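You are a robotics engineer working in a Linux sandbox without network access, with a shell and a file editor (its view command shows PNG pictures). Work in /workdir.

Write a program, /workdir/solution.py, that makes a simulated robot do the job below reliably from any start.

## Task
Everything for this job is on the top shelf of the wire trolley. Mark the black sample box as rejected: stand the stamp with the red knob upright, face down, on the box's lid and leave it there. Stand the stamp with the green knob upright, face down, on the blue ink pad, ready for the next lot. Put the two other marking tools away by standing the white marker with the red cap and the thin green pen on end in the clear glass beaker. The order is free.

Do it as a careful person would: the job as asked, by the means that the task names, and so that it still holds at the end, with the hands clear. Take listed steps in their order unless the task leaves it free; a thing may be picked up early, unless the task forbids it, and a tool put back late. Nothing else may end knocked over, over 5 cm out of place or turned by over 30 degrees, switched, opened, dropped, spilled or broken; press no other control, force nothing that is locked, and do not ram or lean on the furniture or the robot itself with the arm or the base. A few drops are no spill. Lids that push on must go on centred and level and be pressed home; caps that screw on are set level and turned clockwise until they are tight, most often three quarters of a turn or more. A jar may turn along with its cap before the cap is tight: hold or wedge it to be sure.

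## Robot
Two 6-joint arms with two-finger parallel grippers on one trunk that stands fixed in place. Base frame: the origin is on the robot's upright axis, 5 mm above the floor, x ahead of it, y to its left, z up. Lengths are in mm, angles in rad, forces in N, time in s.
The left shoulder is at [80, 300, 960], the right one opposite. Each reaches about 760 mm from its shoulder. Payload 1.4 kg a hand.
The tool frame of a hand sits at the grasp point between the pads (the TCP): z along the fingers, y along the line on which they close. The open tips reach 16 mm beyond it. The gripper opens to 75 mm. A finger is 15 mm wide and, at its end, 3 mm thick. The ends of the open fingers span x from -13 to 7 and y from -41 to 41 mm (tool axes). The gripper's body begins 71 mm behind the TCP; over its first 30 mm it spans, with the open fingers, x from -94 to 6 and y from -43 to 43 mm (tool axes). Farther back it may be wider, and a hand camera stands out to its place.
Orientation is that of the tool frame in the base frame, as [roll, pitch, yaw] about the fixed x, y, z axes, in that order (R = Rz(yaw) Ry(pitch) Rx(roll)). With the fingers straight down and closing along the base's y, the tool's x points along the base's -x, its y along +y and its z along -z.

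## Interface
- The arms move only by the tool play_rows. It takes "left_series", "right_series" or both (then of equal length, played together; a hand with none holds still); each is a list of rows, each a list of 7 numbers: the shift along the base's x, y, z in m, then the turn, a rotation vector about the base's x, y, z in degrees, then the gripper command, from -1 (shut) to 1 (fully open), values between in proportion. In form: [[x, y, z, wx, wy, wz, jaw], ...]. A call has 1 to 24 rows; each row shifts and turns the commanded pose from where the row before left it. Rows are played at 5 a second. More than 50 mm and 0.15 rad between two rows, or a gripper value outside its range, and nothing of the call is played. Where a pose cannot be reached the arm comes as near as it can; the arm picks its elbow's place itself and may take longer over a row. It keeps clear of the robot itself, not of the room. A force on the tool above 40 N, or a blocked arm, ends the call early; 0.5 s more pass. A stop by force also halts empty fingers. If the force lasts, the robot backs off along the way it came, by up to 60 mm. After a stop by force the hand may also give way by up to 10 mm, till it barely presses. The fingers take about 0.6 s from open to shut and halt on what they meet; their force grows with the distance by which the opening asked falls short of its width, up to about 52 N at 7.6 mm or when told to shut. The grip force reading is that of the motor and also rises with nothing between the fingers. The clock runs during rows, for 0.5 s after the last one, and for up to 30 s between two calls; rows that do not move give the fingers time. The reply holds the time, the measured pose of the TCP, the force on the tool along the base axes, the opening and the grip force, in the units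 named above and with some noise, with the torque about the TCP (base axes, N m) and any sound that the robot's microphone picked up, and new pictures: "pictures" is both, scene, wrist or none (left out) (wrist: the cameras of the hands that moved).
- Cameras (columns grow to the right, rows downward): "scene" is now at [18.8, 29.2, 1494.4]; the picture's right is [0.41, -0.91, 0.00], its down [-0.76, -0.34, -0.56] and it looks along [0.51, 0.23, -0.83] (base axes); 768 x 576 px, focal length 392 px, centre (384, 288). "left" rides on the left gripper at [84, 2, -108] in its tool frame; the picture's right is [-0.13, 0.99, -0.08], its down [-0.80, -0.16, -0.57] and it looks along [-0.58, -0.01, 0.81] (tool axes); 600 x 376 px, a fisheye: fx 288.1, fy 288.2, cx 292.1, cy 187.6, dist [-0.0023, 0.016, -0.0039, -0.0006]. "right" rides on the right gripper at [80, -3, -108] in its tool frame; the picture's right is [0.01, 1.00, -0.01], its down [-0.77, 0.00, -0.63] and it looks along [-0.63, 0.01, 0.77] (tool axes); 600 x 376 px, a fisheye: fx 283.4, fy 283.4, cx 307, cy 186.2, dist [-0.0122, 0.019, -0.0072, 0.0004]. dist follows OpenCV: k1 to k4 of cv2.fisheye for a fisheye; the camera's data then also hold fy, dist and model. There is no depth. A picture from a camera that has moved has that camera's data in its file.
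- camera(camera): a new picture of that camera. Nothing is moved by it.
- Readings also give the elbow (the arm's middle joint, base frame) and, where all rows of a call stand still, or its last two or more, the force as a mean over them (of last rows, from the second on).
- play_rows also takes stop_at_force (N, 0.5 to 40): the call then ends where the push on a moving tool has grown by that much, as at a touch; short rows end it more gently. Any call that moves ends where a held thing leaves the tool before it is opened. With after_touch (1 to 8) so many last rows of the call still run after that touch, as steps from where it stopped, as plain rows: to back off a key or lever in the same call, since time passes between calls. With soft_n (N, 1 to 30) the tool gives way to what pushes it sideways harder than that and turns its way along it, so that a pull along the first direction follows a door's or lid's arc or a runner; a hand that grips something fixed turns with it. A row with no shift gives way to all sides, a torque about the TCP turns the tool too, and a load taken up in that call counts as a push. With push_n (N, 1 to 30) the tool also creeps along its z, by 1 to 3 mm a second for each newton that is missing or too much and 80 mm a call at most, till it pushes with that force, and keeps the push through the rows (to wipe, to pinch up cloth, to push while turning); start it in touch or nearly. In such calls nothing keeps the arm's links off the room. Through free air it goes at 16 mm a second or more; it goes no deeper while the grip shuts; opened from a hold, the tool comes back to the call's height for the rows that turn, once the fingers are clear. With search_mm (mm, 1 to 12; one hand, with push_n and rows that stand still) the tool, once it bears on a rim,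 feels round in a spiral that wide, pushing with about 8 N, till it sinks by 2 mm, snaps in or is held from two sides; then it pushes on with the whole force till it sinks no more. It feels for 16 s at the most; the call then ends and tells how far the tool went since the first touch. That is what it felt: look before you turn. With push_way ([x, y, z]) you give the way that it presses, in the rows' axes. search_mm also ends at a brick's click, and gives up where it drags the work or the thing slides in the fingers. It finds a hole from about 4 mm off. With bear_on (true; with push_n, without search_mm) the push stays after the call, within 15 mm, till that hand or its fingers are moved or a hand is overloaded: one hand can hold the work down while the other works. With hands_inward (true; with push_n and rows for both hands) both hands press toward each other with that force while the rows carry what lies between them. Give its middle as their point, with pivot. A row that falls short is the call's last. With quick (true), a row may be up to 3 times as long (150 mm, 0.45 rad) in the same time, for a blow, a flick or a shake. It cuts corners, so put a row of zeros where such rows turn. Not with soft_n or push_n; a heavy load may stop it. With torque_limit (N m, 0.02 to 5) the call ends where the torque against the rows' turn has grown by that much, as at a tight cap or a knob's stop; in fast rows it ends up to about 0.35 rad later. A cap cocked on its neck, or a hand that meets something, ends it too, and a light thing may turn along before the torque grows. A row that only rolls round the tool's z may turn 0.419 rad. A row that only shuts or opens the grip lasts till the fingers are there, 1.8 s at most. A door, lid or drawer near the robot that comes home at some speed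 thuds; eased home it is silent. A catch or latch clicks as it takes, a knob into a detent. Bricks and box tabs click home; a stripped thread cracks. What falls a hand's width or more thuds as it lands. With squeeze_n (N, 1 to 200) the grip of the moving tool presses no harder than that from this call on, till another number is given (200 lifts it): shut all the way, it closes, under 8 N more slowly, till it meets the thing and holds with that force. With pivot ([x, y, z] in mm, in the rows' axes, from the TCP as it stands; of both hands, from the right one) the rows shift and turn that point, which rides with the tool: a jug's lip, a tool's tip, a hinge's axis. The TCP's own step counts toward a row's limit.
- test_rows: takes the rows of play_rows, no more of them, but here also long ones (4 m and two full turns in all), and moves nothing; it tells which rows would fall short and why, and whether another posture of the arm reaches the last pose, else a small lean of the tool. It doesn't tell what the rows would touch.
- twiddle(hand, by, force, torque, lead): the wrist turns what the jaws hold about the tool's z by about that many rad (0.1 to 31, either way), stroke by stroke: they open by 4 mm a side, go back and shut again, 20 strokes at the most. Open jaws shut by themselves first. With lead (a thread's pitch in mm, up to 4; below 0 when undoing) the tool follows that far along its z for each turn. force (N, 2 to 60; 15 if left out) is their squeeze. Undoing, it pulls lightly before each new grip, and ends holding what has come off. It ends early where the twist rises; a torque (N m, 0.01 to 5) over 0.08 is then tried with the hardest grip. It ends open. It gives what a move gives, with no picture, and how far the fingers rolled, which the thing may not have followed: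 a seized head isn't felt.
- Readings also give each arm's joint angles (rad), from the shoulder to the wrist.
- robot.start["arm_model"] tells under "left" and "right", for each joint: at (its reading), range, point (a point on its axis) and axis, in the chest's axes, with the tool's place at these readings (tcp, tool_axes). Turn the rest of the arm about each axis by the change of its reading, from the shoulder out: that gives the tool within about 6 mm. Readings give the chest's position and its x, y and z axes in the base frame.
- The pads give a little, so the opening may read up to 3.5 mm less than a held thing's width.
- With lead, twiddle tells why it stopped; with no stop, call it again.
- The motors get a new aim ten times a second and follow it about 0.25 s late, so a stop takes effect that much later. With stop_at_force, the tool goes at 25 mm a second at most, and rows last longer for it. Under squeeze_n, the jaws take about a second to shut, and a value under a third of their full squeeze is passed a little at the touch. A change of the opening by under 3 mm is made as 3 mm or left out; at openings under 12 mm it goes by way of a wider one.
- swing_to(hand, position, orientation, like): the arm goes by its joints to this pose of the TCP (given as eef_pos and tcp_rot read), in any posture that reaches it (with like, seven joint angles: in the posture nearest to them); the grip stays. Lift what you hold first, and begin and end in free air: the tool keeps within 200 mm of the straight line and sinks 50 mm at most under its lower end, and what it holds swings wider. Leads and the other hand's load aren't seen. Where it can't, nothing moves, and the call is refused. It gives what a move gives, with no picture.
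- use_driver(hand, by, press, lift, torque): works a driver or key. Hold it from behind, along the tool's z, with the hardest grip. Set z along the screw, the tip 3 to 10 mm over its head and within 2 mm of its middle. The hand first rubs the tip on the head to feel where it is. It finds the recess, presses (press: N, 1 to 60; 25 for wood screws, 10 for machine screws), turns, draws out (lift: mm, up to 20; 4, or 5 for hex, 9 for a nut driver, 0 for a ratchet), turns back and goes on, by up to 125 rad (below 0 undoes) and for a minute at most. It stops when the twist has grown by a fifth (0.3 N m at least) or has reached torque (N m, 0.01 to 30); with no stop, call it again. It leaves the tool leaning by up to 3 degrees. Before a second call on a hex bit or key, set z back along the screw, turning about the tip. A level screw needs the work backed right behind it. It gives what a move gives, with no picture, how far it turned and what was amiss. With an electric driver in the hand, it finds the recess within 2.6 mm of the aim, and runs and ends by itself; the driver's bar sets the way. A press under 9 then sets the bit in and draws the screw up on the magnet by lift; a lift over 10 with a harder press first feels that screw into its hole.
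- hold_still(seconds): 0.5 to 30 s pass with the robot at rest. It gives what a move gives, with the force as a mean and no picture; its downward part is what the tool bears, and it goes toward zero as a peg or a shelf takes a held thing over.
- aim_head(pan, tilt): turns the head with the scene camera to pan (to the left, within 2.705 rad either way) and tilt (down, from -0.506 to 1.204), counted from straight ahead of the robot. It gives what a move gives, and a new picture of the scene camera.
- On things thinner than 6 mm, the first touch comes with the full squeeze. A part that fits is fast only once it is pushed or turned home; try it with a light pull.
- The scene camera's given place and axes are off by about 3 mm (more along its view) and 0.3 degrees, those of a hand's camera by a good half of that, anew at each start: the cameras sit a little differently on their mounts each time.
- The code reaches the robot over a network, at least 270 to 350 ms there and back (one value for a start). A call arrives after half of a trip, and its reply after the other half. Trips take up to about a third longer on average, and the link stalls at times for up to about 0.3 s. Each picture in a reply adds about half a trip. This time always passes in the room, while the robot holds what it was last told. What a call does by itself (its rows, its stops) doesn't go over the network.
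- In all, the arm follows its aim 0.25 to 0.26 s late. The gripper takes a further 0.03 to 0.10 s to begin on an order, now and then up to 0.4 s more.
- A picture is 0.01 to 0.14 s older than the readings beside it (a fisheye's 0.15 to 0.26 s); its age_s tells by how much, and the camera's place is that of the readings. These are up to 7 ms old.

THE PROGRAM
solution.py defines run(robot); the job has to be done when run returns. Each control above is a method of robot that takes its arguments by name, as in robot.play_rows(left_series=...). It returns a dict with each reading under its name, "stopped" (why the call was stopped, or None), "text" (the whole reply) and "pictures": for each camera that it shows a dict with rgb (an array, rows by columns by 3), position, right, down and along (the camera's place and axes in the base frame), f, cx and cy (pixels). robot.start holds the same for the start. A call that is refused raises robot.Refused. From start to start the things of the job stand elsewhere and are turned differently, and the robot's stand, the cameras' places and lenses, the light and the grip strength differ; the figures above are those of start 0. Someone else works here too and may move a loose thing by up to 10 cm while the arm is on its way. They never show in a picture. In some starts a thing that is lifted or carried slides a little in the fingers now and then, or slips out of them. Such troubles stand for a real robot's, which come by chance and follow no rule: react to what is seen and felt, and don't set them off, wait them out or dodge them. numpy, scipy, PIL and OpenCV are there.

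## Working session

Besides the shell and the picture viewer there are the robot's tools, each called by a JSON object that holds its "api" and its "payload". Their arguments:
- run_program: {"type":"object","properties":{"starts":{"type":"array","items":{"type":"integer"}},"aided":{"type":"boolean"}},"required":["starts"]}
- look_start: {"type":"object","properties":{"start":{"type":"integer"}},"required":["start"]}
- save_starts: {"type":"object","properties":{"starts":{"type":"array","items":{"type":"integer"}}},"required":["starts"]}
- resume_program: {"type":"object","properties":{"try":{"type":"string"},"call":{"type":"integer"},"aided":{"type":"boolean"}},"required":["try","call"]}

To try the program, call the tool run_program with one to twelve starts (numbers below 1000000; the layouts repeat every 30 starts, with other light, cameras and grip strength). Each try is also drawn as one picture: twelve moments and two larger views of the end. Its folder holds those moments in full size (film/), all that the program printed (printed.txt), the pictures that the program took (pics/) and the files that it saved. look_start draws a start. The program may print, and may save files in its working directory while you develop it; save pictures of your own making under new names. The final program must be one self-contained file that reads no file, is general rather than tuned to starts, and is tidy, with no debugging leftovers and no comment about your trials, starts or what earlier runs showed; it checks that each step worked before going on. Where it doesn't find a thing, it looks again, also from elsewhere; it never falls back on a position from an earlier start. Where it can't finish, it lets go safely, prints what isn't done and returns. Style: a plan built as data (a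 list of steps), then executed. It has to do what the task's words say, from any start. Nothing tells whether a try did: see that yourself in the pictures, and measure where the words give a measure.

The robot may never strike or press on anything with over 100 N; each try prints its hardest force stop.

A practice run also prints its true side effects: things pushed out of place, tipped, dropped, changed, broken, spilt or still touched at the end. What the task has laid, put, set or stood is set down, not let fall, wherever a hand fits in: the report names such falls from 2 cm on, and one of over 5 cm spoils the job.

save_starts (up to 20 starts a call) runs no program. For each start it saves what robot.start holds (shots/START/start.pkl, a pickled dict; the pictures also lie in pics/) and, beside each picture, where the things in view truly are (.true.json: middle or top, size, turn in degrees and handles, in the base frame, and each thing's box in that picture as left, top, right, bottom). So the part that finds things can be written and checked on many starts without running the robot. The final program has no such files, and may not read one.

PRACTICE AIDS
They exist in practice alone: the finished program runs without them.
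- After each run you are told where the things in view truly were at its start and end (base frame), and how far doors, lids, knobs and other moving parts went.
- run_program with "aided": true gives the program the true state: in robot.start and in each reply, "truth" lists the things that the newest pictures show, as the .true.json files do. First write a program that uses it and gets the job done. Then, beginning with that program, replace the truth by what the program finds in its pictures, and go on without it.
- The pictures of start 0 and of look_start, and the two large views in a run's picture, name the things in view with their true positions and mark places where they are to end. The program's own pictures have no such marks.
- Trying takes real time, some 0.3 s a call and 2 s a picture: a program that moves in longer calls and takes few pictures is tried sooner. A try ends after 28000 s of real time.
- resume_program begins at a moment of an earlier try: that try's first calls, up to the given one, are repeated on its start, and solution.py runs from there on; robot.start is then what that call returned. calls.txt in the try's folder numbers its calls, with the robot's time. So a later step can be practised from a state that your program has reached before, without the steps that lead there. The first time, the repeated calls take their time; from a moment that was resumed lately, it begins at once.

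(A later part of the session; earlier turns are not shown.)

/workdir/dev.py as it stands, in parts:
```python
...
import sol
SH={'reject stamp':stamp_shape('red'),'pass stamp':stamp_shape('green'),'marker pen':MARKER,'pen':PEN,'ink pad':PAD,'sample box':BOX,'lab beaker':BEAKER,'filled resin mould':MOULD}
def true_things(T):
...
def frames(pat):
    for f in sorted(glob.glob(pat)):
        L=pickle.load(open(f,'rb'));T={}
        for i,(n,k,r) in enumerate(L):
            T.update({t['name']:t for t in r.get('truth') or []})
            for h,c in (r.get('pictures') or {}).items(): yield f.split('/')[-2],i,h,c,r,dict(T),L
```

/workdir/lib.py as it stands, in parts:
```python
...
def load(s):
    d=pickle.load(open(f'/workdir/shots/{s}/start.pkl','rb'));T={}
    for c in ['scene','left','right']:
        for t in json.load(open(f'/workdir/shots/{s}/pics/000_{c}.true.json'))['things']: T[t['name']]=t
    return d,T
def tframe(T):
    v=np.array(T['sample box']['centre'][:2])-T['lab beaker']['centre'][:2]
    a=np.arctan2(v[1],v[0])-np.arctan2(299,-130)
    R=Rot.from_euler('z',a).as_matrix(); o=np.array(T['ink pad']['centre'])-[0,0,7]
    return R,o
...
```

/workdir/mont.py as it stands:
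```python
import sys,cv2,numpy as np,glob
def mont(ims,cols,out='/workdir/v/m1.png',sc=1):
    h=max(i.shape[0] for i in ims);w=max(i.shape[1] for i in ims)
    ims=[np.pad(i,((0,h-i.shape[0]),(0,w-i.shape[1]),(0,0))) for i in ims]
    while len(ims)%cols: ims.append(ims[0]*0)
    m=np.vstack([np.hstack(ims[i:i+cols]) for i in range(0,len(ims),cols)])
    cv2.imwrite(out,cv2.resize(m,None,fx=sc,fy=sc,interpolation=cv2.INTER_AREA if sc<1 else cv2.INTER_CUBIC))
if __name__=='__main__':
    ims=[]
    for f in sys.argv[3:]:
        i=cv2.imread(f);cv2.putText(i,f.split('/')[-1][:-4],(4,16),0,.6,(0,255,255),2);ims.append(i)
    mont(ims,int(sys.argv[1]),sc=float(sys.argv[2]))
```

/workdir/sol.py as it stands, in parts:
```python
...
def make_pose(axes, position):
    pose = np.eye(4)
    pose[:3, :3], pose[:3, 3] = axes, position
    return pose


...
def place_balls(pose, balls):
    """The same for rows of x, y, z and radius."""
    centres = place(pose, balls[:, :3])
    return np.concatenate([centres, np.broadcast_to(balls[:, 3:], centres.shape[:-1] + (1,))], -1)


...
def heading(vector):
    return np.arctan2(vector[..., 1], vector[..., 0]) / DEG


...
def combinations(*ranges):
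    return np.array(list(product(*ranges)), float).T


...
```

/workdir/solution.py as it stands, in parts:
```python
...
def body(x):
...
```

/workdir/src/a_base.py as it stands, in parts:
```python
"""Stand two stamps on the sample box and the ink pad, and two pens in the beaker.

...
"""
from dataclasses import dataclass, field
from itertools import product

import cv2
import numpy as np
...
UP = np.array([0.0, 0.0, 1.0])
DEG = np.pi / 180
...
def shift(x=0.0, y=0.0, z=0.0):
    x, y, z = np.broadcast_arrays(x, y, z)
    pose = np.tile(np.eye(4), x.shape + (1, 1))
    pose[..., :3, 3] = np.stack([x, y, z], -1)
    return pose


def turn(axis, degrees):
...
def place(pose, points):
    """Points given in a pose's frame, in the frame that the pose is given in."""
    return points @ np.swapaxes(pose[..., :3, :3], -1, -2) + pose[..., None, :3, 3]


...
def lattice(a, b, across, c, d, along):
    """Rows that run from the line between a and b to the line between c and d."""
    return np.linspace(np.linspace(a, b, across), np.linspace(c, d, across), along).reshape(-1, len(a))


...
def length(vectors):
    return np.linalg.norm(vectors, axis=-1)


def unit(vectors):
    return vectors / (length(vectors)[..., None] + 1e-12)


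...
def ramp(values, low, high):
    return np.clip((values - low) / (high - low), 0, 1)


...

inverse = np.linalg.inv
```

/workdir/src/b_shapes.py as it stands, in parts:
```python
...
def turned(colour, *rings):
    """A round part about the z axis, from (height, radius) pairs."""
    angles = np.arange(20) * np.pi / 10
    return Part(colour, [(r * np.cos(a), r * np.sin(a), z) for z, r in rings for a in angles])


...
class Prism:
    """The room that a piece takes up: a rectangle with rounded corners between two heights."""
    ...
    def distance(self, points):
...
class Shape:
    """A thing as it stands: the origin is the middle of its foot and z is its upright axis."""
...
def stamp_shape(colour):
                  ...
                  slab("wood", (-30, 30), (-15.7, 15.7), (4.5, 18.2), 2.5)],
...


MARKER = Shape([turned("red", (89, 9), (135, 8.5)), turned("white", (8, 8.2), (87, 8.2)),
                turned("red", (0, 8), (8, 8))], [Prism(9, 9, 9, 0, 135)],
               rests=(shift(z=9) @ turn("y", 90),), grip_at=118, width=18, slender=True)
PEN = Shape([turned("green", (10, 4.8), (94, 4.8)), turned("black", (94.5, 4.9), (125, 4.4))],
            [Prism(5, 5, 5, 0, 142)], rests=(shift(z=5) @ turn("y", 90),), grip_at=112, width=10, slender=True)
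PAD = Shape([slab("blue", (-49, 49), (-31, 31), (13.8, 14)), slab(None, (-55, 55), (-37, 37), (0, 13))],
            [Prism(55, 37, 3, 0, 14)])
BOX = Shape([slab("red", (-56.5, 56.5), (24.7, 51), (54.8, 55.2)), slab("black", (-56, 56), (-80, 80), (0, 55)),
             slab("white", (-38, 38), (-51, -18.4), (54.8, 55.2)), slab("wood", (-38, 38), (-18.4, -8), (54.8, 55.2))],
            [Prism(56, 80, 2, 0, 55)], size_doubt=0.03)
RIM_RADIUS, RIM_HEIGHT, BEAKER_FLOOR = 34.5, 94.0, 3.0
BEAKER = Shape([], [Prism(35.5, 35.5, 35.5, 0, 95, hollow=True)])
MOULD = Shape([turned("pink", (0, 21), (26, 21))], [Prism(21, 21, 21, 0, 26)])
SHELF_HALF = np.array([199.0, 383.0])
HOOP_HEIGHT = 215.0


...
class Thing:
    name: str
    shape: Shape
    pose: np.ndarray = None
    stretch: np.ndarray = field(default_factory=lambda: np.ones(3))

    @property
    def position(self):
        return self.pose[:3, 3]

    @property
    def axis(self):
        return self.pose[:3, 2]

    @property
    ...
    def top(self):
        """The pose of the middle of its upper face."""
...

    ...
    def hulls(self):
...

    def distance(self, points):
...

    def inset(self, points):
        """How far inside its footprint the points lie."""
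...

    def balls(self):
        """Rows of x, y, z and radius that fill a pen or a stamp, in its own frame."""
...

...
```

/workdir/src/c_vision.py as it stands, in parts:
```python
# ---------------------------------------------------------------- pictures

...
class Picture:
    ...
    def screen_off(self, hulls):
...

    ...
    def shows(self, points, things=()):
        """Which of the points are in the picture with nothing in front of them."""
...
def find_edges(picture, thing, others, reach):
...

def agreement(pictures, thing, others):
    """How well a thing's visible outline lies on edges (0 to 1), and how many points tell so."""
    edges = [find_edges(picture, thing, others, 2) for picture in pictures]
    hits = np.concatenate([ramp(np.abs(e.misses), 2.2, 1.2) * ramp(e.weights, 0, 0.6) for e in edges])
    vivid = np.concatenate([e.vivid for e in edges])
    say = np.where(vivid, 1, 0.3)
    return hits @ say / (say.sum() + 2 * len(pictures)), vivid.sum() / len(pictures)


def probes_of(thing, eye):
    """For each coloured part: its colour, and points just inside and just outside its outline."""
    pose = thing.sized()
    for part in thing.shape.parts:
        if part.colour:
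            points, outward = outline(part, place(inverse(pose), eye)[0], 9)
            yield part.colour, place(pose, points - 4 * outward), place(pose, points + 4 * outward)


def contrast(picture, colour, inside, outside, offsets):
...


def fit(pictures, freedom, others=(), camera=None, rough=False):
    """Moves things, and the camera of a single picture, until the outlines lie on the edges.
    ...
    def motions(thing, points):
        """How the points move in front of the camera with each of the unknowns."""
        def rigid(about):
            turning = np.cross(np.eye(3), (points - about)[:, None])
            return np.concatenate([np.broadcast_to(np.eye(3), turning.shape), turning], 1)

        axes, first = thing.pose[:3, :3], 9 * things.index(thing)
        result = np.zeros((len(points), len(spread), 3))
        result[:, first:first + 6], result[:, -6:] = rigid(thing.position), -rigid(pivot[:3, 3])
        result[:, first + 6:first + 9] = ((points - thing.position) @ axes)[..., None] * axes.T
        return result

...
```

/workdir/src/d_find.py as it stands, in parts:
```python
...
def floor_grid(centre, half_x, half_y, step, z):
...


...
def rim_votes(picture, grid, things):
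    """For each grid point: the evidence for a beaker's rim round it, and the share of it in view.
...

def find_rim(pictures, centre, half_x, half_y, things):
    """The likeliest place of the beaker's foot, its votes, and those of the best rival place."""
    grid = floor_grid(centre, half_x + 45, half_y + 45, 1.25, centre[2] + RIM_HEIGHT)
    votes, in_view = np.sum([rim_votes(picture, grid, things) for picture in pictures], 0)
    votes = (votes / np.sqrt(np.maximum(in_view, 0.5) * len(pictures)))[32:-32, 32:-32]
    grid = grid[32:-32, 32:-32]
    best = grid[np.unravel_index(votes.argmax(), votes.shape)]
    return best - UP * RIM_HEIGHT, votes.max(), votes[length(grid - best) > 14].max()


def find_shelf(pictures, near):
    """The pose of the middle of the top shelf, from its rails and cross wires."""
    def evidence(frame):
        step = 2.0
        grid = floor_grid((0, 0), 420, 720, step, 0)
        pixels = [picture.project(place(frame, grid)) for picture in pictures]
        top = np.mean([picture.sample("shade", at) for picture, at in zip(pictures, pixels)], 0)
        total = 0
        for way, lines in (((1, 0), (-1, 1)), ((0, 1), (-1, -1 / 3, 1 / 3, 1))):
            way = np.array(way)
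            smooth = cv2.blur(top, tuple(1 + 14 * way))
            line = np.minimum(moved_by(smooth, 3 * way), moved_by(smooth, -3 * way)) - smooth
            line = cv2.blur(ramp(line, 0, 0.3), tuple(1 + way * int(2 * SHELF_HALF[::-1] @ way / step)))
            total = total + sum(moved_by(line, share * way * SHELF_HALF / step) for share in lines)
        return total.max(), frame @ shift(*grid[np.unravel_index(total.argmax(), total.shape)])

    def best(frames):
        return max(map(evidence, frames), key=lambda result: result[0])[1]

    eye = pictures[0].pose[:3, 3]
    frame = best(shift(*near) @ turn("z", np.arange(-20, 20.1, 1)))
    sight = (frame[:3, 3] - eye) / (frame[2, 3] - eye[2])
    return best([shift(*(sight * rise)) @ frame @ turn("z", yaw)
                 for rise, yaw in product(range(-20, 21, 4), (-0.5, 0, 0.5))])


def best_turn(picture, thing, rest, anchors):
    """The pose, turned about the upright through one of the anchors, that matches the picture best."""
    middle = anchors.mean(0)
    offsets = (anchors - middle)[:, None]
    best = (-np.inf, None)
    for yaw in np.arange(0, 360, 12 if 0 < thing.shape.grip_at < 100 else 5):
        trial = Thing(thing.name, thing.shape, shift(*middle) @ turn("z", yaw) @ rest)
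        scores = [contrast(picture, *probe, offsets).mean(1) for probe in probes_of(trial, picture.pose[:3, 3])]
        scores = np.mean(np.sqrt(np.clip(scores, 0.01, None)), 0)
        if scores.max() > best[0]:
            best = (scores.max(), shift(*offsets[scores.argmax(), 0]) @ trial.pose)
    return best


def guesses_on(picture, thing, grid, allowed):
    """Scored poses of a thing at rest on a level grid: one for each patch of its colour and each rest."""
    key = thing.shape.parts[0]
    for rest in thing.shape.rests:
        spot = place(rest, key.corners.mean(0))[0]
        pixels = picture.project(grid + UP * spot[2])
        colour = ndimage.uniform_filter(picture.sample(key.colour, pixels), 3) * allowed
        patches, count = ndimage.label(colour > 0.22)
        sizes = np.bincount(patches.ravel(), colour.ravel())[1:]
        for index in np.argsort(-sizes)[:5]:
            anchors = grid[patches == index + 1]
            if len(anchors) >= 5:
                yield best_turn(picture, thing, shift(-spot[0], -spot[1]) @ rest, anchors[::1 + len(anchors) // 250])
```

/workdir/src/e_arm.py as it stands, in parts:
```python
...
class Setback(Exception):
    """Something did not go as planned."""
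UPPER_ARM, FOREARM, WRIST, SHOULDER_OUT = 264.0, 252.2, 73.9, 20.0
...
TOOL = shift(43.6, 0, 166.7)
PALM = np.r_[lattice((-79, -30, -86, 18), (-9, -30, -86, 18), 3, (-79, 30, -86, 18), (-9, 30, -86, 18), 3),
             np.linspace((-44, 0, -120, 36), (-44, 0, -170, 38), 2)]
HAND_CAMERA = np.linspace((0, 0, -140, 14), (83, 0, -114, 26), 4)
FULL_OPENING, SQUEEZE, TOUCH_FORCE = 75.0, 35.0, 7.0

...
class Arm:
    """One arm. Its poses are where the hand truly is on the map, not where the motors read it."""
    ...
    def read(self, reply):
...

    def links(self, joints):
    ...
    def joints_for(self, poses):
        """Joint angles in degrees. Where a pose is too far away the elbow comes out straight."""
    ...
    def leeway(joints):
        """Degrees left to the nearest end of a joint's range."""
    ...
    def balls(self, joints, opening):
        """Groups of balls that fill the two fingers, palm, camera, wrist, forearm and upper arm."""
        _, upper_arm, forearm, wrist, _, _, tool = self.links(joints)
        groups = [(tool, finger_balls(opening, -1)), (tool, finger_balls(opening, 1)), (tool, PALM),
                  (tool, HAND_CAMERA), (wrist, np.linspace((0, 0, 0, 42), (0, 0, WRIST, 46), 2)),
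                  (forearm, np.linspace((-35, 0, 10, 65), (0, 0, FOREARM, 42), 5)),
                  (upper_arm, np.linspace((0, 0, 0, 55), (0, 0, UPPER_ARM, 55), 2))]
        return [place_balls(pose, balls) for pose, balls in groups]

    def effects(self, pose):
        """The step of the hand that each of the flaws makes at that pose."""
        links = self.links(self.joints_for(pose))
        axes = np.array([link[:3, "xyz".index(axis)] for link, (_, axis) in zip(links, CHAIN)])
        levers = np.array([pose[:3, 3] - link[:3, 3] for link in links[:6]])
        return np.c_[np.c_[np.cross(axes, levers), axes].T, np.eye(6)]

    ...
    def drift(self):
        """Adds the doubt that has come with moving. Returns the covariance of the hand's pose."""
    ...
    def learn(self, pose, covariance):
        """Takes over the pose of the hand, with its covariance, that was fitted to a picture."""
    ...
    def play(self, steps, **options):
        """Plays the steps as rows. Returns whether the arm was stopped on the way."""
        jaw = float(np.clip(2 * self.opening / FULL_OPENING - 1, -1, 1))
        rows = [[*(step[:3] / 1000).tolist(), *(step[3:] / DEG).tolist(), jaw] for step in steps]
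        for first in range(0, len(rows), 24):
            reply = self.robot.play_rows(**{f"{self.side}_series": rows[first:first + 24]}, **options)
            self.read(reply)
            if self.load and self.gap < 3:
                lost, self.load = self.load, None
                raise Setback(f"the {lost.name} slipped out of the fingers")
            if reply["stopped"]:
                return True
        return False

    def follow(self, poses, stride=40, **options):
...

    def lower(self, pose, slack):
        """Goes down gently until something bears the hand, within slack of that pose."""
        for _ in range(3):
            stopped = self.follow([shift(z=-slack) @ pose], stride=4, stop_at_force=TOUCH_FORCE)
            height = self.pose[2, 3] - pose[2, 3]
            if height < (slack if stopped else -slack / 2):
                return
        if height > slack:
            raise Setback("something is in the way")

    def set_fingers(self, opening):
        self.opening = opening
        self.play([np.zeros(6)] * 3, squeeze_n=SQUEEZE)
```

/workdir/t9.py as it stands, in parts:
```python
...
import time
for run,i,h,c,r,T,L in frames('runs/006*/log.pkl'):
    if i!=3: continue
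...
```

```bash
cd /workdir && python3 - <<'E'
s=open('src/e_arm.py').read()
a=s.index('    def lower(');b=s.index('    def set_fingers')
s=s[:a]+'''    def lower(self, pose):
        """Goes down gently until something bears the hand, which should happen at that pose."""
        for _ in range(3):
            stopped = self.follow([shift(z=-24) @ pose], stride=4.5, stop_at_force=TOUCH_FORCE)
            height = self.pose[2, 3] - pose[2, 3]
            if height < (3 if stopped else -12):
                break
        if abs(height) > 12:
            raise Setback("the hand did not touch down where it should")

'''+s[b:]
s=s.replace("(wrist, np.linspace((0, 0, 0, 42), (0, 0, WRIST, 46), 2))","(wrist, WRIST_MOTORS)")
s=s.replace("FULL_OPENING, SQUEEZE","WRIST_MOTORS = np.array([(0, 0, 0, 42), (0, 0, WRIST, 44), (-62, 0, WRIST, 40), (-40, 0, 25, 34)])\nFULL_OPENING, SQUEEZE")
s=s.replace("lattice((-79, -30, -86, 18), (-9, -30, -86, 18), 3, (-79, 30, -86, 18), (-9, 30, -86, 18), 3)","lattice((-76, -30, -82, 21), (-12, -30, -82, 21), 3, (-76, 30, -82, 21), (-12, 30, -82, 21), 3)")
open('src/e_arm.py','w').write(s)

s=open('src/b_shapes.py').read()
s=s.replace('''HOOP_HEIGHT = 215.0
''','''SHELF = Shape([], [Prism(*SHELF_HALF, 1, -600, 0)])
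HOOP = Shape([], [Prism(SHELF_HALF[0] + 20, 22, 1, 0, 215)])
BACK_WALL = Shape([], [Prism(200, 900, 1, -600, 1200)])
ROBOT_STAND = Shape([], [Prism(163, 455, 1, 815, 895)])
SHAPES = {"sample box": BOX, "ink pad": PAD, "red stamp": stamp_shape("red"), "green stamp": stamp_shape("green"),
          "beaker": BEAKER, "marker": MARKER, "pen": PEN, "resin mould": MOULD}
''')
s=s.replace('''    stretch: np.ndarray = field(default_factory=lambda: np.ones(3))
''','''    stretch: np.ndarray = field(default_factory=lambda: np.ones(3))
    sure: bool = False    # whether it was there when its place was last in view
''')
open('src/b_shapes.py','w').write(s)
s=open('src/a_base.py').read()
s=s.replace('import dataclass, field','import dataclass, field, replace')
open('src/a_base.py','w').write(s)

s=open('src/d_find.py').read()
s=s.replace('''            anchors = grid[patches == index + 1]
            if len(anchors) >= 5:
''','''            patch = patches == index + 1
            anchors = grid[ndimage.binary_closing(patch, np.ones((3, 3)), 12) | patch]
            if len(anchors) >= 5:
''')
s=s.rstrip()+'''


def guesses_in(picture, thing, beaker):
    """Scored poses of a pen that leans in the beaker, from the foot of its wall to its rim."""
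    radius = RIM_RADIUS - 1 - thing.shape.width / 2
    for yaw, aside in product(range(0, 360, 15), np.linspace(-0.7, 0.7, 5) * radius):
        half_chord = np.sqrt(radius ** 2 - aside ** 2)
        lean = np.arctan2(2 * half_chord, RIM_HEIGHT - BEAKER_FLOOR) / DEG
        pose = beaker.pose @ turn("z", yaw) @ shift(-half_chord, aside, BEAKER_FLOOR + 2) @ turn("y", lean)
        yield best_offset(picture, replace(thing, pose=pose), np.zeros((1, 3)))

'''
a=s.index('def best_turn');b=s.index('def guesses_on')
s=s[:a]+'''def best_offset(picture, thing, offsets):
    """The score and the pose of the thing at the offset where its outlines show the most contrast."""
    scores = [contrast(picture, *probe, offsets[:, None]).mean(1) for probe in probes_of(thing, picture.pose[:3, 3])]
    scores = np.mean(np.sqrt(np.clip(scores, 0.01, None)), 0)
    return scores.max(), shift(*offsets[scores.argmax()]) @ thing.pose


def best_turn(picture, thing, rest, anchors):
    """The same, over all turns about the upright through each of the anchors."""
    middle = anchors.mean(0)
    poses = shift(*middle) @ turn("z", np.arange(0, 360, 5 if len(thing.shape.rests) == 1 else 12)) @ rest
    return max((best_offset(picture, replace(thing, pose=pose), anchors - middle) for pose in poses), key=first)


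'''+s[b:]
s=s.replace("key=lambda result: result[0]","key=first")
open('src/d_find.py','w').write(s)
s=open('src/a_base.py').read()
s=s.replace('from itertools import product\n','from itertools import product\nfrom operator import itemgetter\n').replace('inverse = np.linalg.inv\n','inverse = np.linalg.inv\nfirst = itemgetter(0)\n')
open('src/a_base.py','w').write(s)
for f in('c_vision','e_arm'):
    s=open(f'src/{f}.py').read()
    import re
    s=s.replace('axes, first = thing','axes, own = thing').replace('first:first + 6','own:own + 6').replace('first + 6:first + 9','own + 6:own + 9').replace('for first in range(0, len(rows), 24)','for i in range(0, len(rows), 24)').replace('rows[first:first + 24]','rows[i:i + 24]')
    open(f'src/{f}.py','w').write(s)
E
cat > src/f_scene.py <<'E'

# ---------------------------------------------------------------- the map

HEAD_TILT = 1.08
STILL_THERE, FOUND = 0.5, 0.62    # agreement that keeps a thing on the map, and that puts it there
ENOUGH_OUTLINE = 16               # points that have to be in view to judge by


class Scene:
    """Where the things are, kept up to date from the pictures."""

    def __init__(self, robot):
        self.robot = robot
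        self.arms = [Arm(robot, side) for side in ("left", "right")]
        self.things = {name: Thing(name, shape) for name, shape in SHAPES.items()}
        self.shelf = Thing("shelf", SHELF)
        self.fixtures = [Thing("robot's stand", ROBOT_STAND, np.eye(4))]

    def other(self, arm):
        return self.arms[arm is self.arms[0]]

    def resting(self, *but):
        but += tuple(arm.load for arm in self.arms)
        return [thing for thing in self.things.values() if thing.pose is not None and thing not in but]

    def supports(self, thing):
        """What the thing could rest on, from the highest down."""
        flat = [other for other in self.resting(thing) if other.shape in (BOX, PAD) and thing.shape.grip_at]
        return flat + [self.shelf]

    def support_of(self, thing, point):
        return next((other for other in self.supports(thing) if other.inset(point)[0] > 0), self.shelf)

    def clearance(self, balls, *but):
        """The least distance of each set of balls from the fixtures and the resting things."""
        obstacles = [thing for thing in self.fixtures + self.resting() if thing not in but]
        return np.min([(thing.distance(balls[..., :3]) - balls[..., 3]).min(-1) for thing in obstacles], 0)

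    def screened(self, picture):
        for arm in self.arms:
            picture.screen_off(map(hull_of_balls, arm.balls(arm.joints_for(arm.pose), arm.gap)))
        return picture

    def head_picture(self):
        return self.screened(Picture(self.robot.camera(camera="scene")["pictures"]["scene"]))

    def hand_picture(self, arm):
        """A picture of a hand's camera, fitted to the map. The arm learns its true pose from it."""
        picture = Picture(self.robot.camera(camera=arm.side)["pictures"][arm.side])
        arm.reading = picture.pose @ inverse(arm.mount)
        picture.pose = arm.pose @ arm.mount
        self.screened(picture)
        if arm.load:
            self.measure_hold(arm, picture)
            picture.screen_off(arm.load.hulls())
        trials = {replace(thing): thing for thing in self.resting() if thing.sure and thing.shape.parts}
        covariance = fit([picture], {trial: self.freedom(trial, 2) for trial in trials},
                         camera=(arm.pose[:3, 3], arm.drift()), rough=True)
        agreeing = [trial for trial in trials if self.match([picture], trial, trials) > STILL_THERE]
        for trial in agreeing:
            trials[trial].pose, trials[trial].stretch = trial.pose, trial.stretch
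        if agreeing:
            arm.learn(picture.pose @ inverse(arm.mount), covariance)
        picture.pose = arm.pose @ arm.mount
        return picture

    def measure_hold(self, arm, picture):
        """Finds how the load sits in the fingers, where it may have slid and turned."""
        trial = replace(arm.load, pose=arm.pose @ arm.hold)
        fit([picture], {trial: trial.freedom((4, 1.5, 4), (3, 8, 3), arm.pose[:3, :3], arm.pose[:3, 3])}, rough=True)
        if self.match([picture], trial, ()) > STILL_THERE:
            arm.hold = inverse(arm.pose) @ trial.pose
        arm.load.pose = arm.pose @ arm.hold

    def sight_load(self, arm, pictures):
        """Corrects an arm's pose by where other cameras see its load."""
        trial = replace(arm.load, pose=arm.pose @ arm.hold)
        spread = arm.drift()
        fit(pictures, {trial: trial.freedom((5, 5, 5), (1, 1, 1))}, self.resting(), rough=True)
        if self.match(pictures, trial, self.resting()) > FOUND:
            arm.learn(trial.pose @ inverse(arm.hold), spread / 2)
        arm.load.pose = arm.pose @ arm.hold

    @staticmethod
    def freedom(thing, spread):
        if 0.5 < thing.axis[2] < 0.9999:
            return thing.freedom((spread, spread, 1), (spread, spread, 0), thing.pose[:3, :3])
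        return thing.freedom((spread, spread, 0.1), (0, 0, 1.5 * spread))

    @staticmethod
    def match(pictures, thing, others):
        """The best agreement in a picture that has the thing's place in view, else -1."""
        results = [agreement(picture, thing, others) for picture in pictures]
        return max((score for score, count in results if count >= ENOUGH_OUTLINE), default=-1)

    def region(self, thing, everywhere):
        if everywhere or thing.pose is None:
            return self.shelf.position, *(np.abs(self.shelf.pose[:2, :2]) @ SHELF_HALF)
        return np.r_[thing.middle[:2], self.shelf.position[2]], *[120 + 60 * thing.shape.slender] * 2

    def search(self, thing, pictures, everywhere):
        centre, half_x, half_y = self.region(thing, everywhere)
        others = [other for other in self.resting(thing) if other.sure]
        beaker = self.things["beaker"]
        results = []
        for picture in pictures:
            guesses = list(guesses_in(picture, thing, beaker)) if thing.shape.slender and beaker.sure else []
            for support in self.supports(thing):
                grid = floor_grid(centre, half_x + 20, half_y + 20, 3, support.top[2, 3])
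                allowed = support.inset(grid) > -12
                for other in others:
                    allowed &= other.distance(grid + 5 * UP) > -3
                guesses += guesses_on(picture, thing, grid, allowed)
            for _, pose in sorted(guesses, key=first, reverse=True)[:4]:
                trial = replace(thing, pose=pose)
                fit(pictures, {trial: self.freedom(trial, 4)}, others)
                fallen = not thing.shape.slender and trial.axis[2] < 0.5
                results.append((self.match(pictures, trial, others) - 0.12 * fallen, trial))
        score, found = max(results, key=first, default=(0, None))
        thing.sure = score > FOUND
        if thing.sure:
            thing.pose, thing.stretch = found.pose, found.stretch

    def track(self, thing, pictures, everywhere):
        """Follows a thing if it has moved. Returns whether the pictures show it."""
        if thing.shape is BEAKER:
            return self.track_beaker(thing, pictures, everywhere)
        if thing.sure:
            score = self.match(pictures, thing, self.resting())
            if not 0 <= score < STILL_THERE:
                return score > 0
        self.search(thing, pictures, everywhere)
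        return thing.sure

    def track_beaker(self, beaker, pictures, everywhere):
        sightings = [find_rim(picture, *self.region(beaker, everywhere), self.resting()) for picture in pictures]
        lead, foot = max(sightings, key=first)
        if beaker.sure:
            same = [(lead, foot) for lead, foot in sightings if lead > 0.02 and length(foot - beaker.position) < 9]
            if same:
                beaker.pose = shift(*same[0][1])
                return True
            rim = place(beaker.pose @ turn("z", np.arange(0, 360, 20)), np.array([RIM_RADIUS, 0, RIM_HEIGHT]))[:, 0]
            beaker.sure = not any(picture.shows(rim, self.resting()).all()
                                  and unit(picture.pose[:3, 3] - rim[0])[2] > 0.7 for picture in pictures)
        if lead > 0.07:
            beaker.pose, beaker.sure = shift(*foot), True
        elif beaker.pose is None:
            beaker.pose = shift(*foot)
        return lead > 0.07

    def look(self, *arms, everywhere=False):
        """Looks with these hands' cameras and with the head. Returns the things that they show."""
        pictures = {arm: self.hand_picture(arm) for arm in arms}
        pictures["head"] = self.head_picture()
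        for arm in self.arms:
            from_aside = [picture for source, picture in pictures.items() if source is not arm]
            if arm.load:
                arm.load.pose = arm.pose @ arm.hold
                if len(from_aside) > 1:
                    self.sight_load(arm, from_aside)
                for picture in from_aside:
                    picture.screen_off(arm.load.hulls())
        loose = [thing for thing in self.things.values() if all(thing is not arm.load for arm in self.arms)]
        return [thing for thing in loose if self.track(thing, list(pictures.values()), everywhere)]

    def find_trolley(self):
        self.robot.aim_head(pan=0, tilt=HEAD_TILT)
        self.shelf.pose = frame = find_shelf([self.head_picture()], (470, 0, 585))
        self.shelf.sure = True
        self.fixtures += [self.shelf, Thing("back wall", BACK_WALL, frame @ shift(x=SHELF_HALF[0] + 250))]
        self.fixtures += [Thing("hoop", HOOP, frame @ shift(y=end * (SHELF_HALF[1] + 12))) for end in (-1, 1)]

E
python3 - <<'E'
s=open('/workdir/src/c_vision.py').read()
a=s.index('def agreement(');b=s.index('def probes_of')
s=s[:a]+'''def agreement(picture, thing, others):
    """How well a thing's visible outline lies on edges (0 to 1), and how many points tell so."""
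    edges = find_edges(picture, thing, others, 3)
    allowed = np.clip(length(edges.slopes), 1.2, 2)
    hits = ramp(np.abs(edges.misses), allowed + 1, allowed) * ramp(edges.weights, 0, 0.6)
    say = np.where(edges.vivid, 1, 0.3)
    return hits @ say / (say.sum() + 2), edges.vivid.sum()


'''+s[b:]
open('/workdir/src/c_vision.py','w').write(s)
s=open('/workdir/src/d_find.py').read()
a=s.index('def find_rim(');b=s.index('def find_shelf')
s=s[:a]+'''def find_rim(picture, centre, half_x, half_y, things):
    """By how many votes the likeliest place of the beaker's foot leads all others, and that place."""
    grid = floor_grid(centre, half_x + 40, half_y + 40, 1.25, centre[2] + RIM_HEIGHT)
    votes, in_view = rim_votes(picture, grid, things)
    votes, grid = (votes / np.sqrt(np.maximum(in_view, 0.5)))[32:-32, 32:-32], grid[32:-32, 32:-32]
    best = grid[np.unravel_index(votes.argmax(), votes.shape)]
    return votes.max() - max(votes[length(grid - best) > 14].max(), 0.15), best - UP * RIM_HEIGHT


'''+s[b:]
open('/workdir/src/d_find.py','w').write(s)
E
cat > t12.py <<'E'
from dev import *
import time
class R:
    def __init__(s,L): s.start=L[0][2]; s.p={}
    def camera(s,camera): return {'pictures':{camera:s.p[camera]}}
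    def aim_head(s,**k): pass
def rep(sc,T,seen):
    th=true_things(T);nm={'sample box':'sample box','ink pad':'ink pad','red stamp':'reject stamp','green stamp':'pass stamp','beaker':'lab beaker','marker':'marker pen','pen':'pen','resin mould':'filled resin mould'}
    d={n:t.middle-th[nm[n]].middle for n,t in sc.things.items() if t.pose is not None};m=np.median(list(d.values()),0)
    return ' '.join((n[:5]+('+' if t in seen else '.' if t.sure else '?')+('%.0f'%length(d[n]-m) if n in d else '')) for n,t in sc.things.items())
for f in sorted(glob.glob('runs/006*/log.pkl')):
    for run,i,h,c,r,T,L in frames(f):
        if i==0: ro=R(L);sc=Scene(ro);continue
        ro.p[h]=c;t=time.time()
        for a in sc.arms: a.read(r)
        if i==3:
            sc.find_trolley();seen=sc.look(everywhere=True);print(run,rep(sc,T,seen),'%.1fs'%(time.time()-t))
        elif h!='scene':
            a=sc.arms[h=='right'];p=sc.hand_picture(a);seen=[x for x in sc.things.values() if sc.track(x,[p],False)]
            if '?' in rep(sc,T,seen) or i==17: print('  ',i,h[0],rep(sc,T,seen),'%.1fs'%(time.time()-t))
E
python3 t12.py
```

```text
Traceback (most recent call last):
  File "/workdir/t12.py", line 17, in <module>
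    sc.find_trolley();seen=sc.look(everywhere=True);print(run,rep(sc,T,seen),'%.1fs'%(time.time()-t))
                                                              ~~~^^^^^^^^^^^
  File "/workdir/t12.py", line 9, in rep
    d={n:t.middle-th[nm[n]].middle for n,t in sc.things.items() if t.pose is not None};m=np.median(list(d.values()),0)
                  ~~^^^^^^^
KeyError: 'filled resin mould'
```

```bash
cd /workdir && sed -i 's/if t.pose is not None};m=/if t.pose is not None and nm[n] in th};m=/' t12.py && python3 t12.py
```

```text
006_start1 sampl+1 ink p+1 red s+3 green+1 beake+1 marke+1 pen+1 resin+ 5.9s
   17 r sampl.3 ink p+3 red s+2 green+2 beake.6 marke+2 pen+2 resin.2 0.4sTraceback (most recent call last):
  File "/workdir/t12.py", line 15, in <module>
    for a in sc.arms: a.read(r)
                      ~~~~~~^^^
  File "/workdir/sol.py", line 630, in read
    axes = Rotation.from_euler("xyz", reply[f"{self.side}_tcp_rot"]).as_matrix()
                                      ~~~~~^^^^^^^^^^^^^^^^^^^^^^^^
KeyError: 'left_tcp_rot'
```

```bash
cd /workdir && sed -i "s/for a in sc.arms: a.read(r)/[a.read(r) for a in sc.arms if 'left_tcp_rot' in r]/" t12.py && python3 t12.py
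```

```text
006_start1 sampl+1 ink p+1 red s+3 green+1 beake+1 marke+1 pen+1 resin+ 5.8s
   17 r sampl.3 ink p+3 red s+2 green+2 beake.6 marke+2 pen+2 resin.2 0.4s
006_start13 sampl+1 ink p+0 red s+2 green+2 beake+0 marke+2 pen+1 resin+2 5.9s
   17 r sampl.6 ink p+2 red s+3 green+3 beake.4 marke+3 pen+3 resin+1 0.4s
006_start18 sampl+0 ink p+0 red s+1 green+2 beake?1 marke+2 pen+1 resin+ 5.8s
   4 l sampl.0 ink p+1 red s+2 green+2 beake?1 marke.2 pen+1 resin+1 0.4s
   5 l sampl.0 ink p+1 red s+2 green+3 beake?1 marke.1 pen+2 resin+1 0.4s
   7 l sampl.1 ink p+1 red s+3 green+2 beake?1 marke+1 pen.2 resin+2 0.4s
   8 l sampl+1 ink p+1 red s+3 green+1 beake?1 marke+1 pen+2 resin+2 0.4s
   9 l sampl+1 ink p+0 red s+2 green+2 beake?1 marke+1 pen+2 resin+2 0.4s
   17 r sampl.1 ink p+3 red s+2 green.2 beake.4 marke+1 pen+1 resin.4 0.3s
006_start3 sampl+1 ink p+2 red s+2 green+3 beake+2 marke+2 pen+2 resin+3 5.7s
   12 r sampl+2 ink p+3 red s+3 green?2 beake+3 marke+1 pen+2 resin+2 0.6s
   13 r sampl+3 ink p+4 red s+3 green?2 beake+4 marke+1 pen+2 resin+1 0.6s
   14 r sampl+2 ink p+4 red s+3 green?1 beake+3 marke+0 pen+2 resin+1 0.6s
   15 r sampl+2 ink p+2 red s+3 green?2 beake+3 marke+1 pen+1 resin+1 0.6s
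   16 r sampl+3 ink p+2 red s+3 green?2 beake.2 marke+2 pen+1 resin+2 0.6s
   17 r sampl.3 ink p+3 red s+4 green?2 beake.3 marke+1 pen+1 resin+1 0.5s
006_start6 sampl+2 ink p+1 red s+2 green+1 beake+2 marke+0 pen+1 resin? 6.7s
   17 r sampl.1 ink p+1 red s+5 green+1 beake.6 marke+2 pen+0 resin.1 0.4s
006_start8 sampl+1 ink p+2 red s+1 green+1 beake+1 marke+2 pen+0 resin? 5.5s
   17 r sampl.1 ink p+3 red s+2 green?0 beake+4 marke+2 pen+0 resin.2 0.5s
```

```bash
cd /workdir && cat > src/g_plan.py <<'E'

# ---------------------------------------------------------------- choosing poses and paths

FINGER_ROOM = 24    # by how much the fingers open wider than a thing
FINGERTIP = np.array([(-6.0, 0, 16), (6.0, 0, 16)])


def tightness(room, least, ample):
    """A cost that is nil with ample room, and infinite with less than the least."""
    return np.where(room > least, 2 * ramp(room, ample, least) ** 2, np.inf)


def cheapest(costs, count):
    order = np.argsort(costs)[:count]
    return order[np.isfinite(costs[order])]


def ball_gap(balls, others):
    return np.min([(length(balls[..., :3] - other[:3]) - balls[..., 3]).min(-1) - other[3] for other in others], 0)


def strain(scene, arm, poses, thing, support):
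    """The cost of having the open hand round a thing at each pose; the fingertips may touch its support."""
    joints = arm.joints_for(poses)
    cost = tightness(arm.leeway(joints), 4, 20)
    reached = np.isfinite(cost)
    if reached.any():
        balls = arm.body(joints[reached], thing.shape.width + FINGER_ROOM)
        tips = balls[0, :, 3] < 8
        clear = np.minimum(scene.clearance(balls[:, tips], thing, support), scene.clearance(balls[:, ~tips], thing))
        cost[reached] += tightness(clear, 4, 28) + 0.7 * (1 + poses[reached][:, 2, 2])
    return cost


def holds_on(thing, floor, heights):
    """Poses in the tool frame in which a thing that rests at that floor height can be gripped."""
    if thing.axis[2] > 0.5:
        height, yaw, tilt = combinations(heights, range(-120, 121, 12), range(0, 55, 6))
    else:
        height, yaw, tilt = combinations(heights, heading(thing.axis) + [0, 180], range(-30, 36, 5))
    points = thing.position + height[:, None] * thing.axis
    hands = shift(*points.T) @ turn("z", yaw) @ turn("y", 180 - tilt) @ shift(3, 0, -2)
    hands = shift(z=(floor - place(hands, FINGERTIP)[..., 2].min(1)).clip(0)) @ hands
    return inverse(hands) @ thing.pose


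@dataclass
class Goals:
    """Poses in which a thing may be set down, with the cost of each."""
    poses: np.ndarray
    costs: np.ndarray
    support: Thing
    landmark: Thing = None    # what has to be seen in its place first
    stops: tuple = (45, 12)   # heights above the goal at which the hand stops to look

    def best(self, count):
        chosen = cheapest(self.costs, count)
        return replace(self, poses=self.poses[chosen], costs=self.costs[chosen])

    def costs_with(self, scene, arm, thing, holds):
        """The costs with those of the hand added: a row for each hold."""
        return self.costs + strain(scene, arm, self.poses @ inverse(holds)[:, None], thing, self.support)


def best_grasp(scene, thing, goals, heights):
    """The cost, the arm and the hold of the best way to bring a thing to one of the goals."""
    support = scene.support_of(thing, thing.position + thing.axis * np.mean(heights))
    holds = holds_on(thing, support.top[2, 3], heights)
    options = [(np.inf, None, None)]
    for arm in scene.arms:
        costs = strain(scene, arm, thing.pose @ inverse(holds), thing, support)
        chosen = cheapest(costs, 60)
        costs = costs[chosen] + goals.costs_with(scene, arm, thing, holds[chosen]).min(1, initial=np.inf)
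        options += [(cost, arm, hold) for cost, hold in zip(costs, holds[chosen])]
    return min(options, key=first)


def free_spots(scene, thing, goals):
    """Free places on the shelf for a thing, the cheaper the better it can go on to the goals from there."""
    x, y, yaw = combinations(range(-160, 161, 32), range(-300, 301, 40), range(0, 360, 15))
    spots, costs = [], []
    for rest in thing.shape.rests[:2]:
        poses = scene.shelf.pose @ shift(x, y) @ turn("z", yaw) @ rest
        balls = place_balls(poses, thing.balls())
        cost = tightness(scene.clearance(balls, thing, scene.shelf), 12, 35)
        cost += tightness(scene.shelf.inset(balls[..., :3]).min(1), 22, 50)
        cost += length(balls[..., :3].mean(1) - thing.middle) / 250 + np.sin(yaw * DEG) ** 6
        poses, cost = poses[np.isfinite(cost)], cost[np.isfinite(cost)]
        holds = holds_on(replace(thing, pose=rest), 0, [thing.shape.grip_at])
        holds = holds[::1 + len(holds) // 30]
        onward = np.full(len(poses), 20.0)
        for arm in scene.arms:
            last = goals.costs_with(scene, arm, thing, holds).min(1, initial=np.inf)
            for i in cheapest(last, 8):
                onward = np.minimum(onward, last[i] + strain(scene, arm, poses @ inverse(holds[i]), thing, scene.shelf))
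        spots.append(poses), costs.append(cost + onward)
    return Goals(np.concatenate(spots), np.concatenate(costs), scene.shelf, stops=(25,))


def viewpoint(scene, arm, point, keep_from):
    """The cost and the pose from which a hand's camera best sees a point, clear of some balls."""
    yaw, tilt, ahead, aside, distance = combinations(
        range(-100, 101, 20), range(-20, 31, 10), (10, 20), range(-36, 37, 12), range(220, 521, 50))
    sight = turn("x", aside) @ turn("y", -ahead) @ shift(z=distance)
    hands = shift(*point) @ turn("z", yaw) @ turn("y", 180 - tilt) @ shift(*-(arm.mount + sight)[:, :3, 3].T)
    eyes = (hands @ arm.mount)[:, :3, 3]
    joints = arm.joints_for(hands)
    costs = tightness(arm.leeway(joints), 4, 14) + distance / 200 + 6 * (1 - unit(eyes - point)[:, 2]) + (aside / 60) ** 2
    chosen = cheapest(costs, 1500)
    balls = arm.body(joints[chosen], arm.opening)
    line = np.linspace(np.r_[point, 25] + 0 * chosen[:, None], np.c_[eyes[chosen], 0 * chosen], 10, axis=1)[:, 3:]
    costs = costs[chosen] + tightness(scene.clearance(balls), 30, 50) + tightness(ball_gap(balls, keep_from), 55, 90)
    costs += 2 * ramp(ball_gap(line, keep_from), 15, -15)
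    return min(zip(costs, hands[chosen]), key=first, default=(np.inf, None))


def route(scene, arm, goal):
    """Poses that lead the hand up, across and down to a goal, clear of everything."""
    start, other = arm.pose, scene.other(arm)
    rise, fall = combinations(*[(0, 35, 70, 110, 160, 220)] * 2)
    up = arm.joints_for(shift(z=np.linspace(0, rise, 7, axis=1)) @ start)
    down = arm.joints_for(shift(z=np.linspace(fall, 0, 7, axis=1)) @ goal)
    paths = np.concatenate([up, np.linspace(up[:, -1], down[:, 0], 24, axis=1), down], 1)
    hands, balls = arm.links(paths)[-1], arm.body(paths, max(arm.gap, arm.opening))
    if arm.load:
        balls = np.concatenate([balls, place_balls(hands @ arm.hold, arm.load.balls())], -2)
    clear = np.minimum(scene.clearance(balls), ball_gap(balls, other.body(other.joints_for(other.pose), other.gap)) - 25)
    crossing = np.abs(paths[:, 7:-7] - paths[:, :1]).max(-1), np.abs(paths[:, 7:-7] - paths[:, -1:]).max(-1)
    wanted = np.minimum(clear[:, :1] + 2 * crossing[0], clear[:, -1:] + 2 * crossing[1]).clip(None, 32)
    costs = rise + fall + 30 * (wanted - clear[:, 7:-7]).clip(0).max(1)
    usable = clear.min(1) > min(8, *clear[0, [0, -1]] - 2)
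    usable &= arm.leeway(paths).min(1) > min(0, arm.leeway(up[0, 0]) - 1)
    if not usable.any():
        raise Setback("the hand has no free way")
    return hands[np.argmin(np.where(usable, costs, np.inf))]


# ---------------------------------------------------------------- where things go

@dataclass
class StandOn:
    """Stand a stamp face down on top of something."""
    thing: str
    target: str

    def __str__(self):
        return f"stand the {self.thing} on the {self.target}"

    def goals(self, scene):
        thing, target = scene.things[self.thing], scene.things[self.target]
        x, y, yaw = combinations((-10, 0, 10), (-24, -12, 0, 12, 24), range(0, 360, 10))
        poses = target.top @ shift(x, y) @ turn("z", yaw)
        balls = place_balls(poses, thing.balls())
        margin = (target.inset(balls[..., :3]) - balls[..., 3]).min(1)
        costs = np.hypot(x, y) / 25 + tightness(margin, 12, 22) + tightness(scene.clearance(balls, thing, target), 5, 20)
        return Goals(poses, costs, target, target).best(150)

    def done(self, scene):
        thing, target = scene.things[self.thing], scene.things[self.target]
        on_top = abs(thing.position[2] - target.top[2, 3]) < 6 and target.inset(thing.position)[0] > 20
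        return thing.sure and target.sure and thing.axis[2] > 0.98 and on_top


@dataclass
class StandIn:
    """Stand a pen on end in the beaker."""
    thing: str
    target: str

    def __str__(self):
        return f"stand the {self.thing} in the {self.target}"

    def goals(self, scene):
        thing, target = scene.things[self.thing], scene.things[self.target]
        yaw, ahead, aside, lean, spin = combinations(
            range(-90, 91, 10), (-12, 0, 12), (-19, -13, 0, 13, 19), (2, 8, 13, 18), (-20, 0, 20))
        poses = target.pose @ turn("z", yaw) @ shift(ahead, aside, 50) @ turn("y", lean) @ turn("z", spin)
        poses = poses @ shift(z=(BEAKER_FLOOR + 1 - 50) / np.cos(lean * DEG))
        balls = place_balls(poses, thing.balls())
        on_the_way = np.concatenate([balls + np.r_[rise * UP, 0] for rise in (0, 25, 50, 75)], 1)
        costs = tightness(scene.clearance(on_the_way, thing, scene.shelf), 2, 24) + np.abs(spin) / 100
        return Goals(poses, costs, scene.shelf, target, stops=(125, 70, 15)).best(300)

    def done(self, scene):
        thing, target = scene.things[self.thing], scene.things[self.target]
        return thing.sure and target.sure and thing.axis[2] > 0.7 and length(thing.position - target.position) < 40


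PLAN = [
    StandOn("red stamp", "sample box"),
    StandOn("green stamp", "ink pad"),
    StandIn("marker", "beaker"),
    StandIn("pen", "beaker"),
]

E
python3 - <<'E'
s=open('/workdir/src/e_arm.py').read()
s=s.replace('''    def effects(self, pose):''','''    def body(self, joints, opening):
        """The balls of all that can come near the work."""
        return np.concatenate(self.balls(joints, opening)[:-1], -2)

    def effects(self, pose):''')
open('/workdir/src/e_arm.py','w').write(s)
E
cat >> dev.py <<'E'
NM={'sample box':'sample box','ink pad':'ink pad','red stamp':'reject stamp','green stamp':'pass stamp','beaker':'lab beaker','marker':'marker pen','pen':'pen','resin mould':'filled resin mould'}
E
cat > t13.py <<'E'
from dev import *
import lib,time
class R: pass
def mk(s):
    d,T=lib.load(s);R.start=d;sc=Scene(R);th=true_things(T)
    p=th['ink pad'];Rm,o=lib.tframe(T);F=make_pose(Rm,o)
    for n,t in sc.things.items():
        if NM[n] in th: t.pose=th[NM[n]].pose;t.stretch=th[NM[n]].stretch
        else: t.pose=F@{'resin mould':shift(34,228),'pen':shift(-200,-132)@PEN.rests[0],'marker':shift(-238,-9)@MARKER.rests[0],'green stamp':shift(8,130)}[n]
        t.sure=True
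    sol.find_shelf=lambda *a:F@shift(-85,-75)@turn('z',-3.5)
    R.aim_head=lambda **k:0;sc.head_picture=lambda:0;sc.find_trolley()
    return sc
def desc(P): return '%d/%d'%(heading(-P[:3,0]+P[:3,2]*.5),np.arcsin(-P[2,0])/DEG)
if __name__=='__main__':
  for s in range(int(sys.argv[1]),30,int(sys.argv[2])):
    sc=mk(s);o=f"{s:2d} {sc.things['ink pad'].position[:2].round()}";t0=time.time()
    for st in PLAN:
        t=sc.things[st.thing];g=st.goals(sc);c,a,h=best_grasp(sc,t,g,[t.shape.grip_at]);o+=' |'
        if c>4:
            f=free_spots(sc,t,g).best(150);c2,a2,h2=best_grasp(sc,t,f,[50,70,90] if t.shape.slender else [63]);o+=' (%.1f>%.1f)'%(c,c2)
            if c2<c:
                t.pose=f.poses[f.costs_with(sc,a2,t,h2[None])[0].argmin()];o+=a2.side[0];c,a,h=best_grasp(sc,t,g,[t.shape.grip_at])
        if a is None: o+=' FAIL';continue
        P=g.poses[g.costs_with(sc,a,t,h[None])[0].argmin()]
        o+=' %.1f%s %s>%s'%(c,a.side[0],desc(t.pose@inverse(h)),desc(P@inverse(h)));t.pose=P
        if t.shape.slender: t.pose=g.landmark.pose@turn('z',heading(P[:3,2]))@shift(-24,0,5)@turn('y',28)
    print(o,'%.0fs'%(time.time()-t0))
E
python3 t13.py 0 2 > /tmp/a.txt & python3 t13.py 1 2 > /tmp/b.txt; wait; sort -n /tmp/a.txt /tmp/b.txt
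```

```text
 0 [565. 140.] | 0.1l -59/18>-19/18 | 0.5l -59/18>-59/18 | 1.5l -2/5>17/87 | (inf>3.4)l 3.1l 39/-4>18/83 1s
 1 [610.  25.] | 0.3l -24/36>-24/36 | 0.7l -36/36>-36/36 | 3.1l 2/9>-37/86 | (inf>3.4)r 3.1r -46/-4>-27/83 1s
 2 [556.  35.] | 0.1l -11/24>68/24 | 0.5l -48/24>-48/24 | 1.4l 4/5>-16/87 | (inf>3.5)r 3.2r -44/-10>-15/77 1s
 3 [553.  99.] | 0.1l -59/18>-49/18 | 0.5l -48/18>-48/18 | 1.5l 0/5>20/87 | (inf>3.3)l 3.1l -138/-4>20/82 1s
 4 [621.  37.] | 0.4l -12/42>27/42 | 1.4l -36/36>-36/36 | 3.7l -2/15>-32/88 | (inf>3.4)r 3.1r -50/-4>-31/83 1s
 5 [579. -66.] | 0.1r 24/24>24/24 | 0.9r 48/48>48/48 | 1.7r -3/5>67/87 | (inf>3.4)r 3.1r -51/-4>57/83 1s
 6 [552. 216.] | 0.0l -107/0>82/0 | 0.4l -96/0>83/0 | 1.7l 5/5>24/87 | (inf>3.4)l 3.1l 46/-4>25/83 1s
 7 [452.  65.] | 0.0l -119/0>70/0 | 0.4l -108/0>72/0 | 1.8l 6/5>6/82 | (inf>3.4)r 3.1l 47/-4>6/82 1s
 8 [591.  39.] | 0.2l -24/29>15/29 | 0.6l -36/29>-36/29 | 1.8l 2/9>-37/86 | (inf>3.4)r 3.1r -46/-4>-27/83 1s
 9 [584. 194.] | 0.1l -48/18>92/18 | 0.5l -36/18>-36/18 | 1.5l 6/5>25/87 | (inf>3.4)l 3.1l -132/-4>26/83 1s
10 [590. 118.] | 0.1l -12/24>27/24 | 0.5l -48/24>-48/24 | 1.5l 3/5>13/87 | (inf>3.4)r 3.1r 134/-4>73/83 1s
11 [477.  67.] | 0.0l -119/0>-19/0 | 0.4l -108/0>72/0 | 1.7l 6/5>16/87 | (inf>3.5)r 3.2r 137/-10>75/78 1s
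12 [ 543. -187.] | 0.0r -84/0>15/0 | 0.5r 24/24>24/24 | 1.9r -5/5>-54/82 | (inf>3.5)r 3.2r 36/-10>-55/77 1s
13 [505. -62.] | 0.0r -72/0>148/0 | 0.6l -59/29>-59/29 | 1.7l -2/5>-42/87 | (inf>3.5)r 3.2r -50/-15>-41/73 1s
14 [583. -71.] | 0.2r 24/24>34/24 | 0.9r 36/48>36/48 | 1.8r -5/5>-45/87 | (inf>3.5)r 3.2r 36/-10>-45/77 1s
15 [542. -22.] | 0.1r 11/24>51/24 | 0.6l -35/29>-35/29 | 1.8r 4/5>-35/82 | (inf>3.4)r 3.1r -44/-4>-35/83 1s
16 [496. -17.] | 0.0r 36/12>76/12 | 0.5l -59/18>-59/18 | 1.5l 6/5>-13/87 | (inf>3.6)r 3.3r 47/-10>-33/77 1s
17 [591.  -4.] | 0.3r 24/36>63/36 | 0.9l -47/36>-47/36 | 2.2r -3/9>67/87 | (inf>3.4)r 3.1r -51/-4>66/83 1s
18 [621.  40.] | 0.3l -23/36>56/36 | 1.3l -48/42>-48/42 | 2.2l -4/9>-24/87 | (inf>3.3)r 3.1r 126/-4>-24/83 1s
19 [633. -79.] | 0.3r 24/36>63/36 | (inf>inf) FAIL | 1.9r -3/9>-42/87 | (inf>3.4)r 3.1r -51/-4>-42/82 1s
20 [472.  -4.] | 0.0r -59/0>160/0 | 0.4l -119/0>60/0 | 1.5l 5/5>-14/87 | (inf>3.4)r 3.1l 47/-4>-5/83 1s
21 [560. -11.] | 0.2l -24/29>55/29 | 0.6l -35/29>-35/29 | 1.8r 5/5>65/82 | (inf>3.4)r 3.1r -43/-4>65/83 1s
22 [578. -10.] | 0.2r 24/29>54/29 | 0.7l -47/36>-47/36 | 1.6r 5/5>-35/87 | (inf>3.4)r 3.1r 46/-4>-34/83 1s
23 [545. -57.] | 0.1r -11/24>28/24 | 0.8r 36/42>36/42 | 1.9r -6/5>63/82 | (inf>3.4)r 3.1r 34/-4>62/83 1s
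24 [573.  12.] | 0.2l -24/29>5/29 | 0.6l -35/29>-35/29 | 1.8l 4/9>-35/87 | (inf>3.4)r 3.1r -43/-4>-24/83 1s
25 [524. -12.] | 0.1l -11/24>28/24 | 0.5l -48/24>-48/24 | 1.4l -3/5>-22/87 | (inf>3.5)r 3.2r -51/-10>-32/77 1s
26 [614.  36.] | 0.3l -24/36>66/36 | 1.1l -48/36>-48/36 | 2.4l 0/9>-41/87 | (inf>3.5)r 3.2r -49/-4>-30/83 1s
27 [563.   9.] | 0.2l -59/29>-9/29 | 0.6l -48/29>-48/29 | 1.5r 5/5>-35/87 | (inf>3.4)r 3.1r -43/-4>-24/83 1s
28 [591. -55.] | 0.2r 24/29>94/29 | 1.0r 48/54>48/54 | 1.7r 0/5>-41/87 | (inf>3.4)r 3.1r -49/-4>-40/83 1s
29 [613. 157.] | 0.2l -12/24>88/24 | 0.6l -48/29>-48/29 | 1.5l 0/5>20/87 | (inf>3.5)l 3.1l -137/-4>20/83 1s
```

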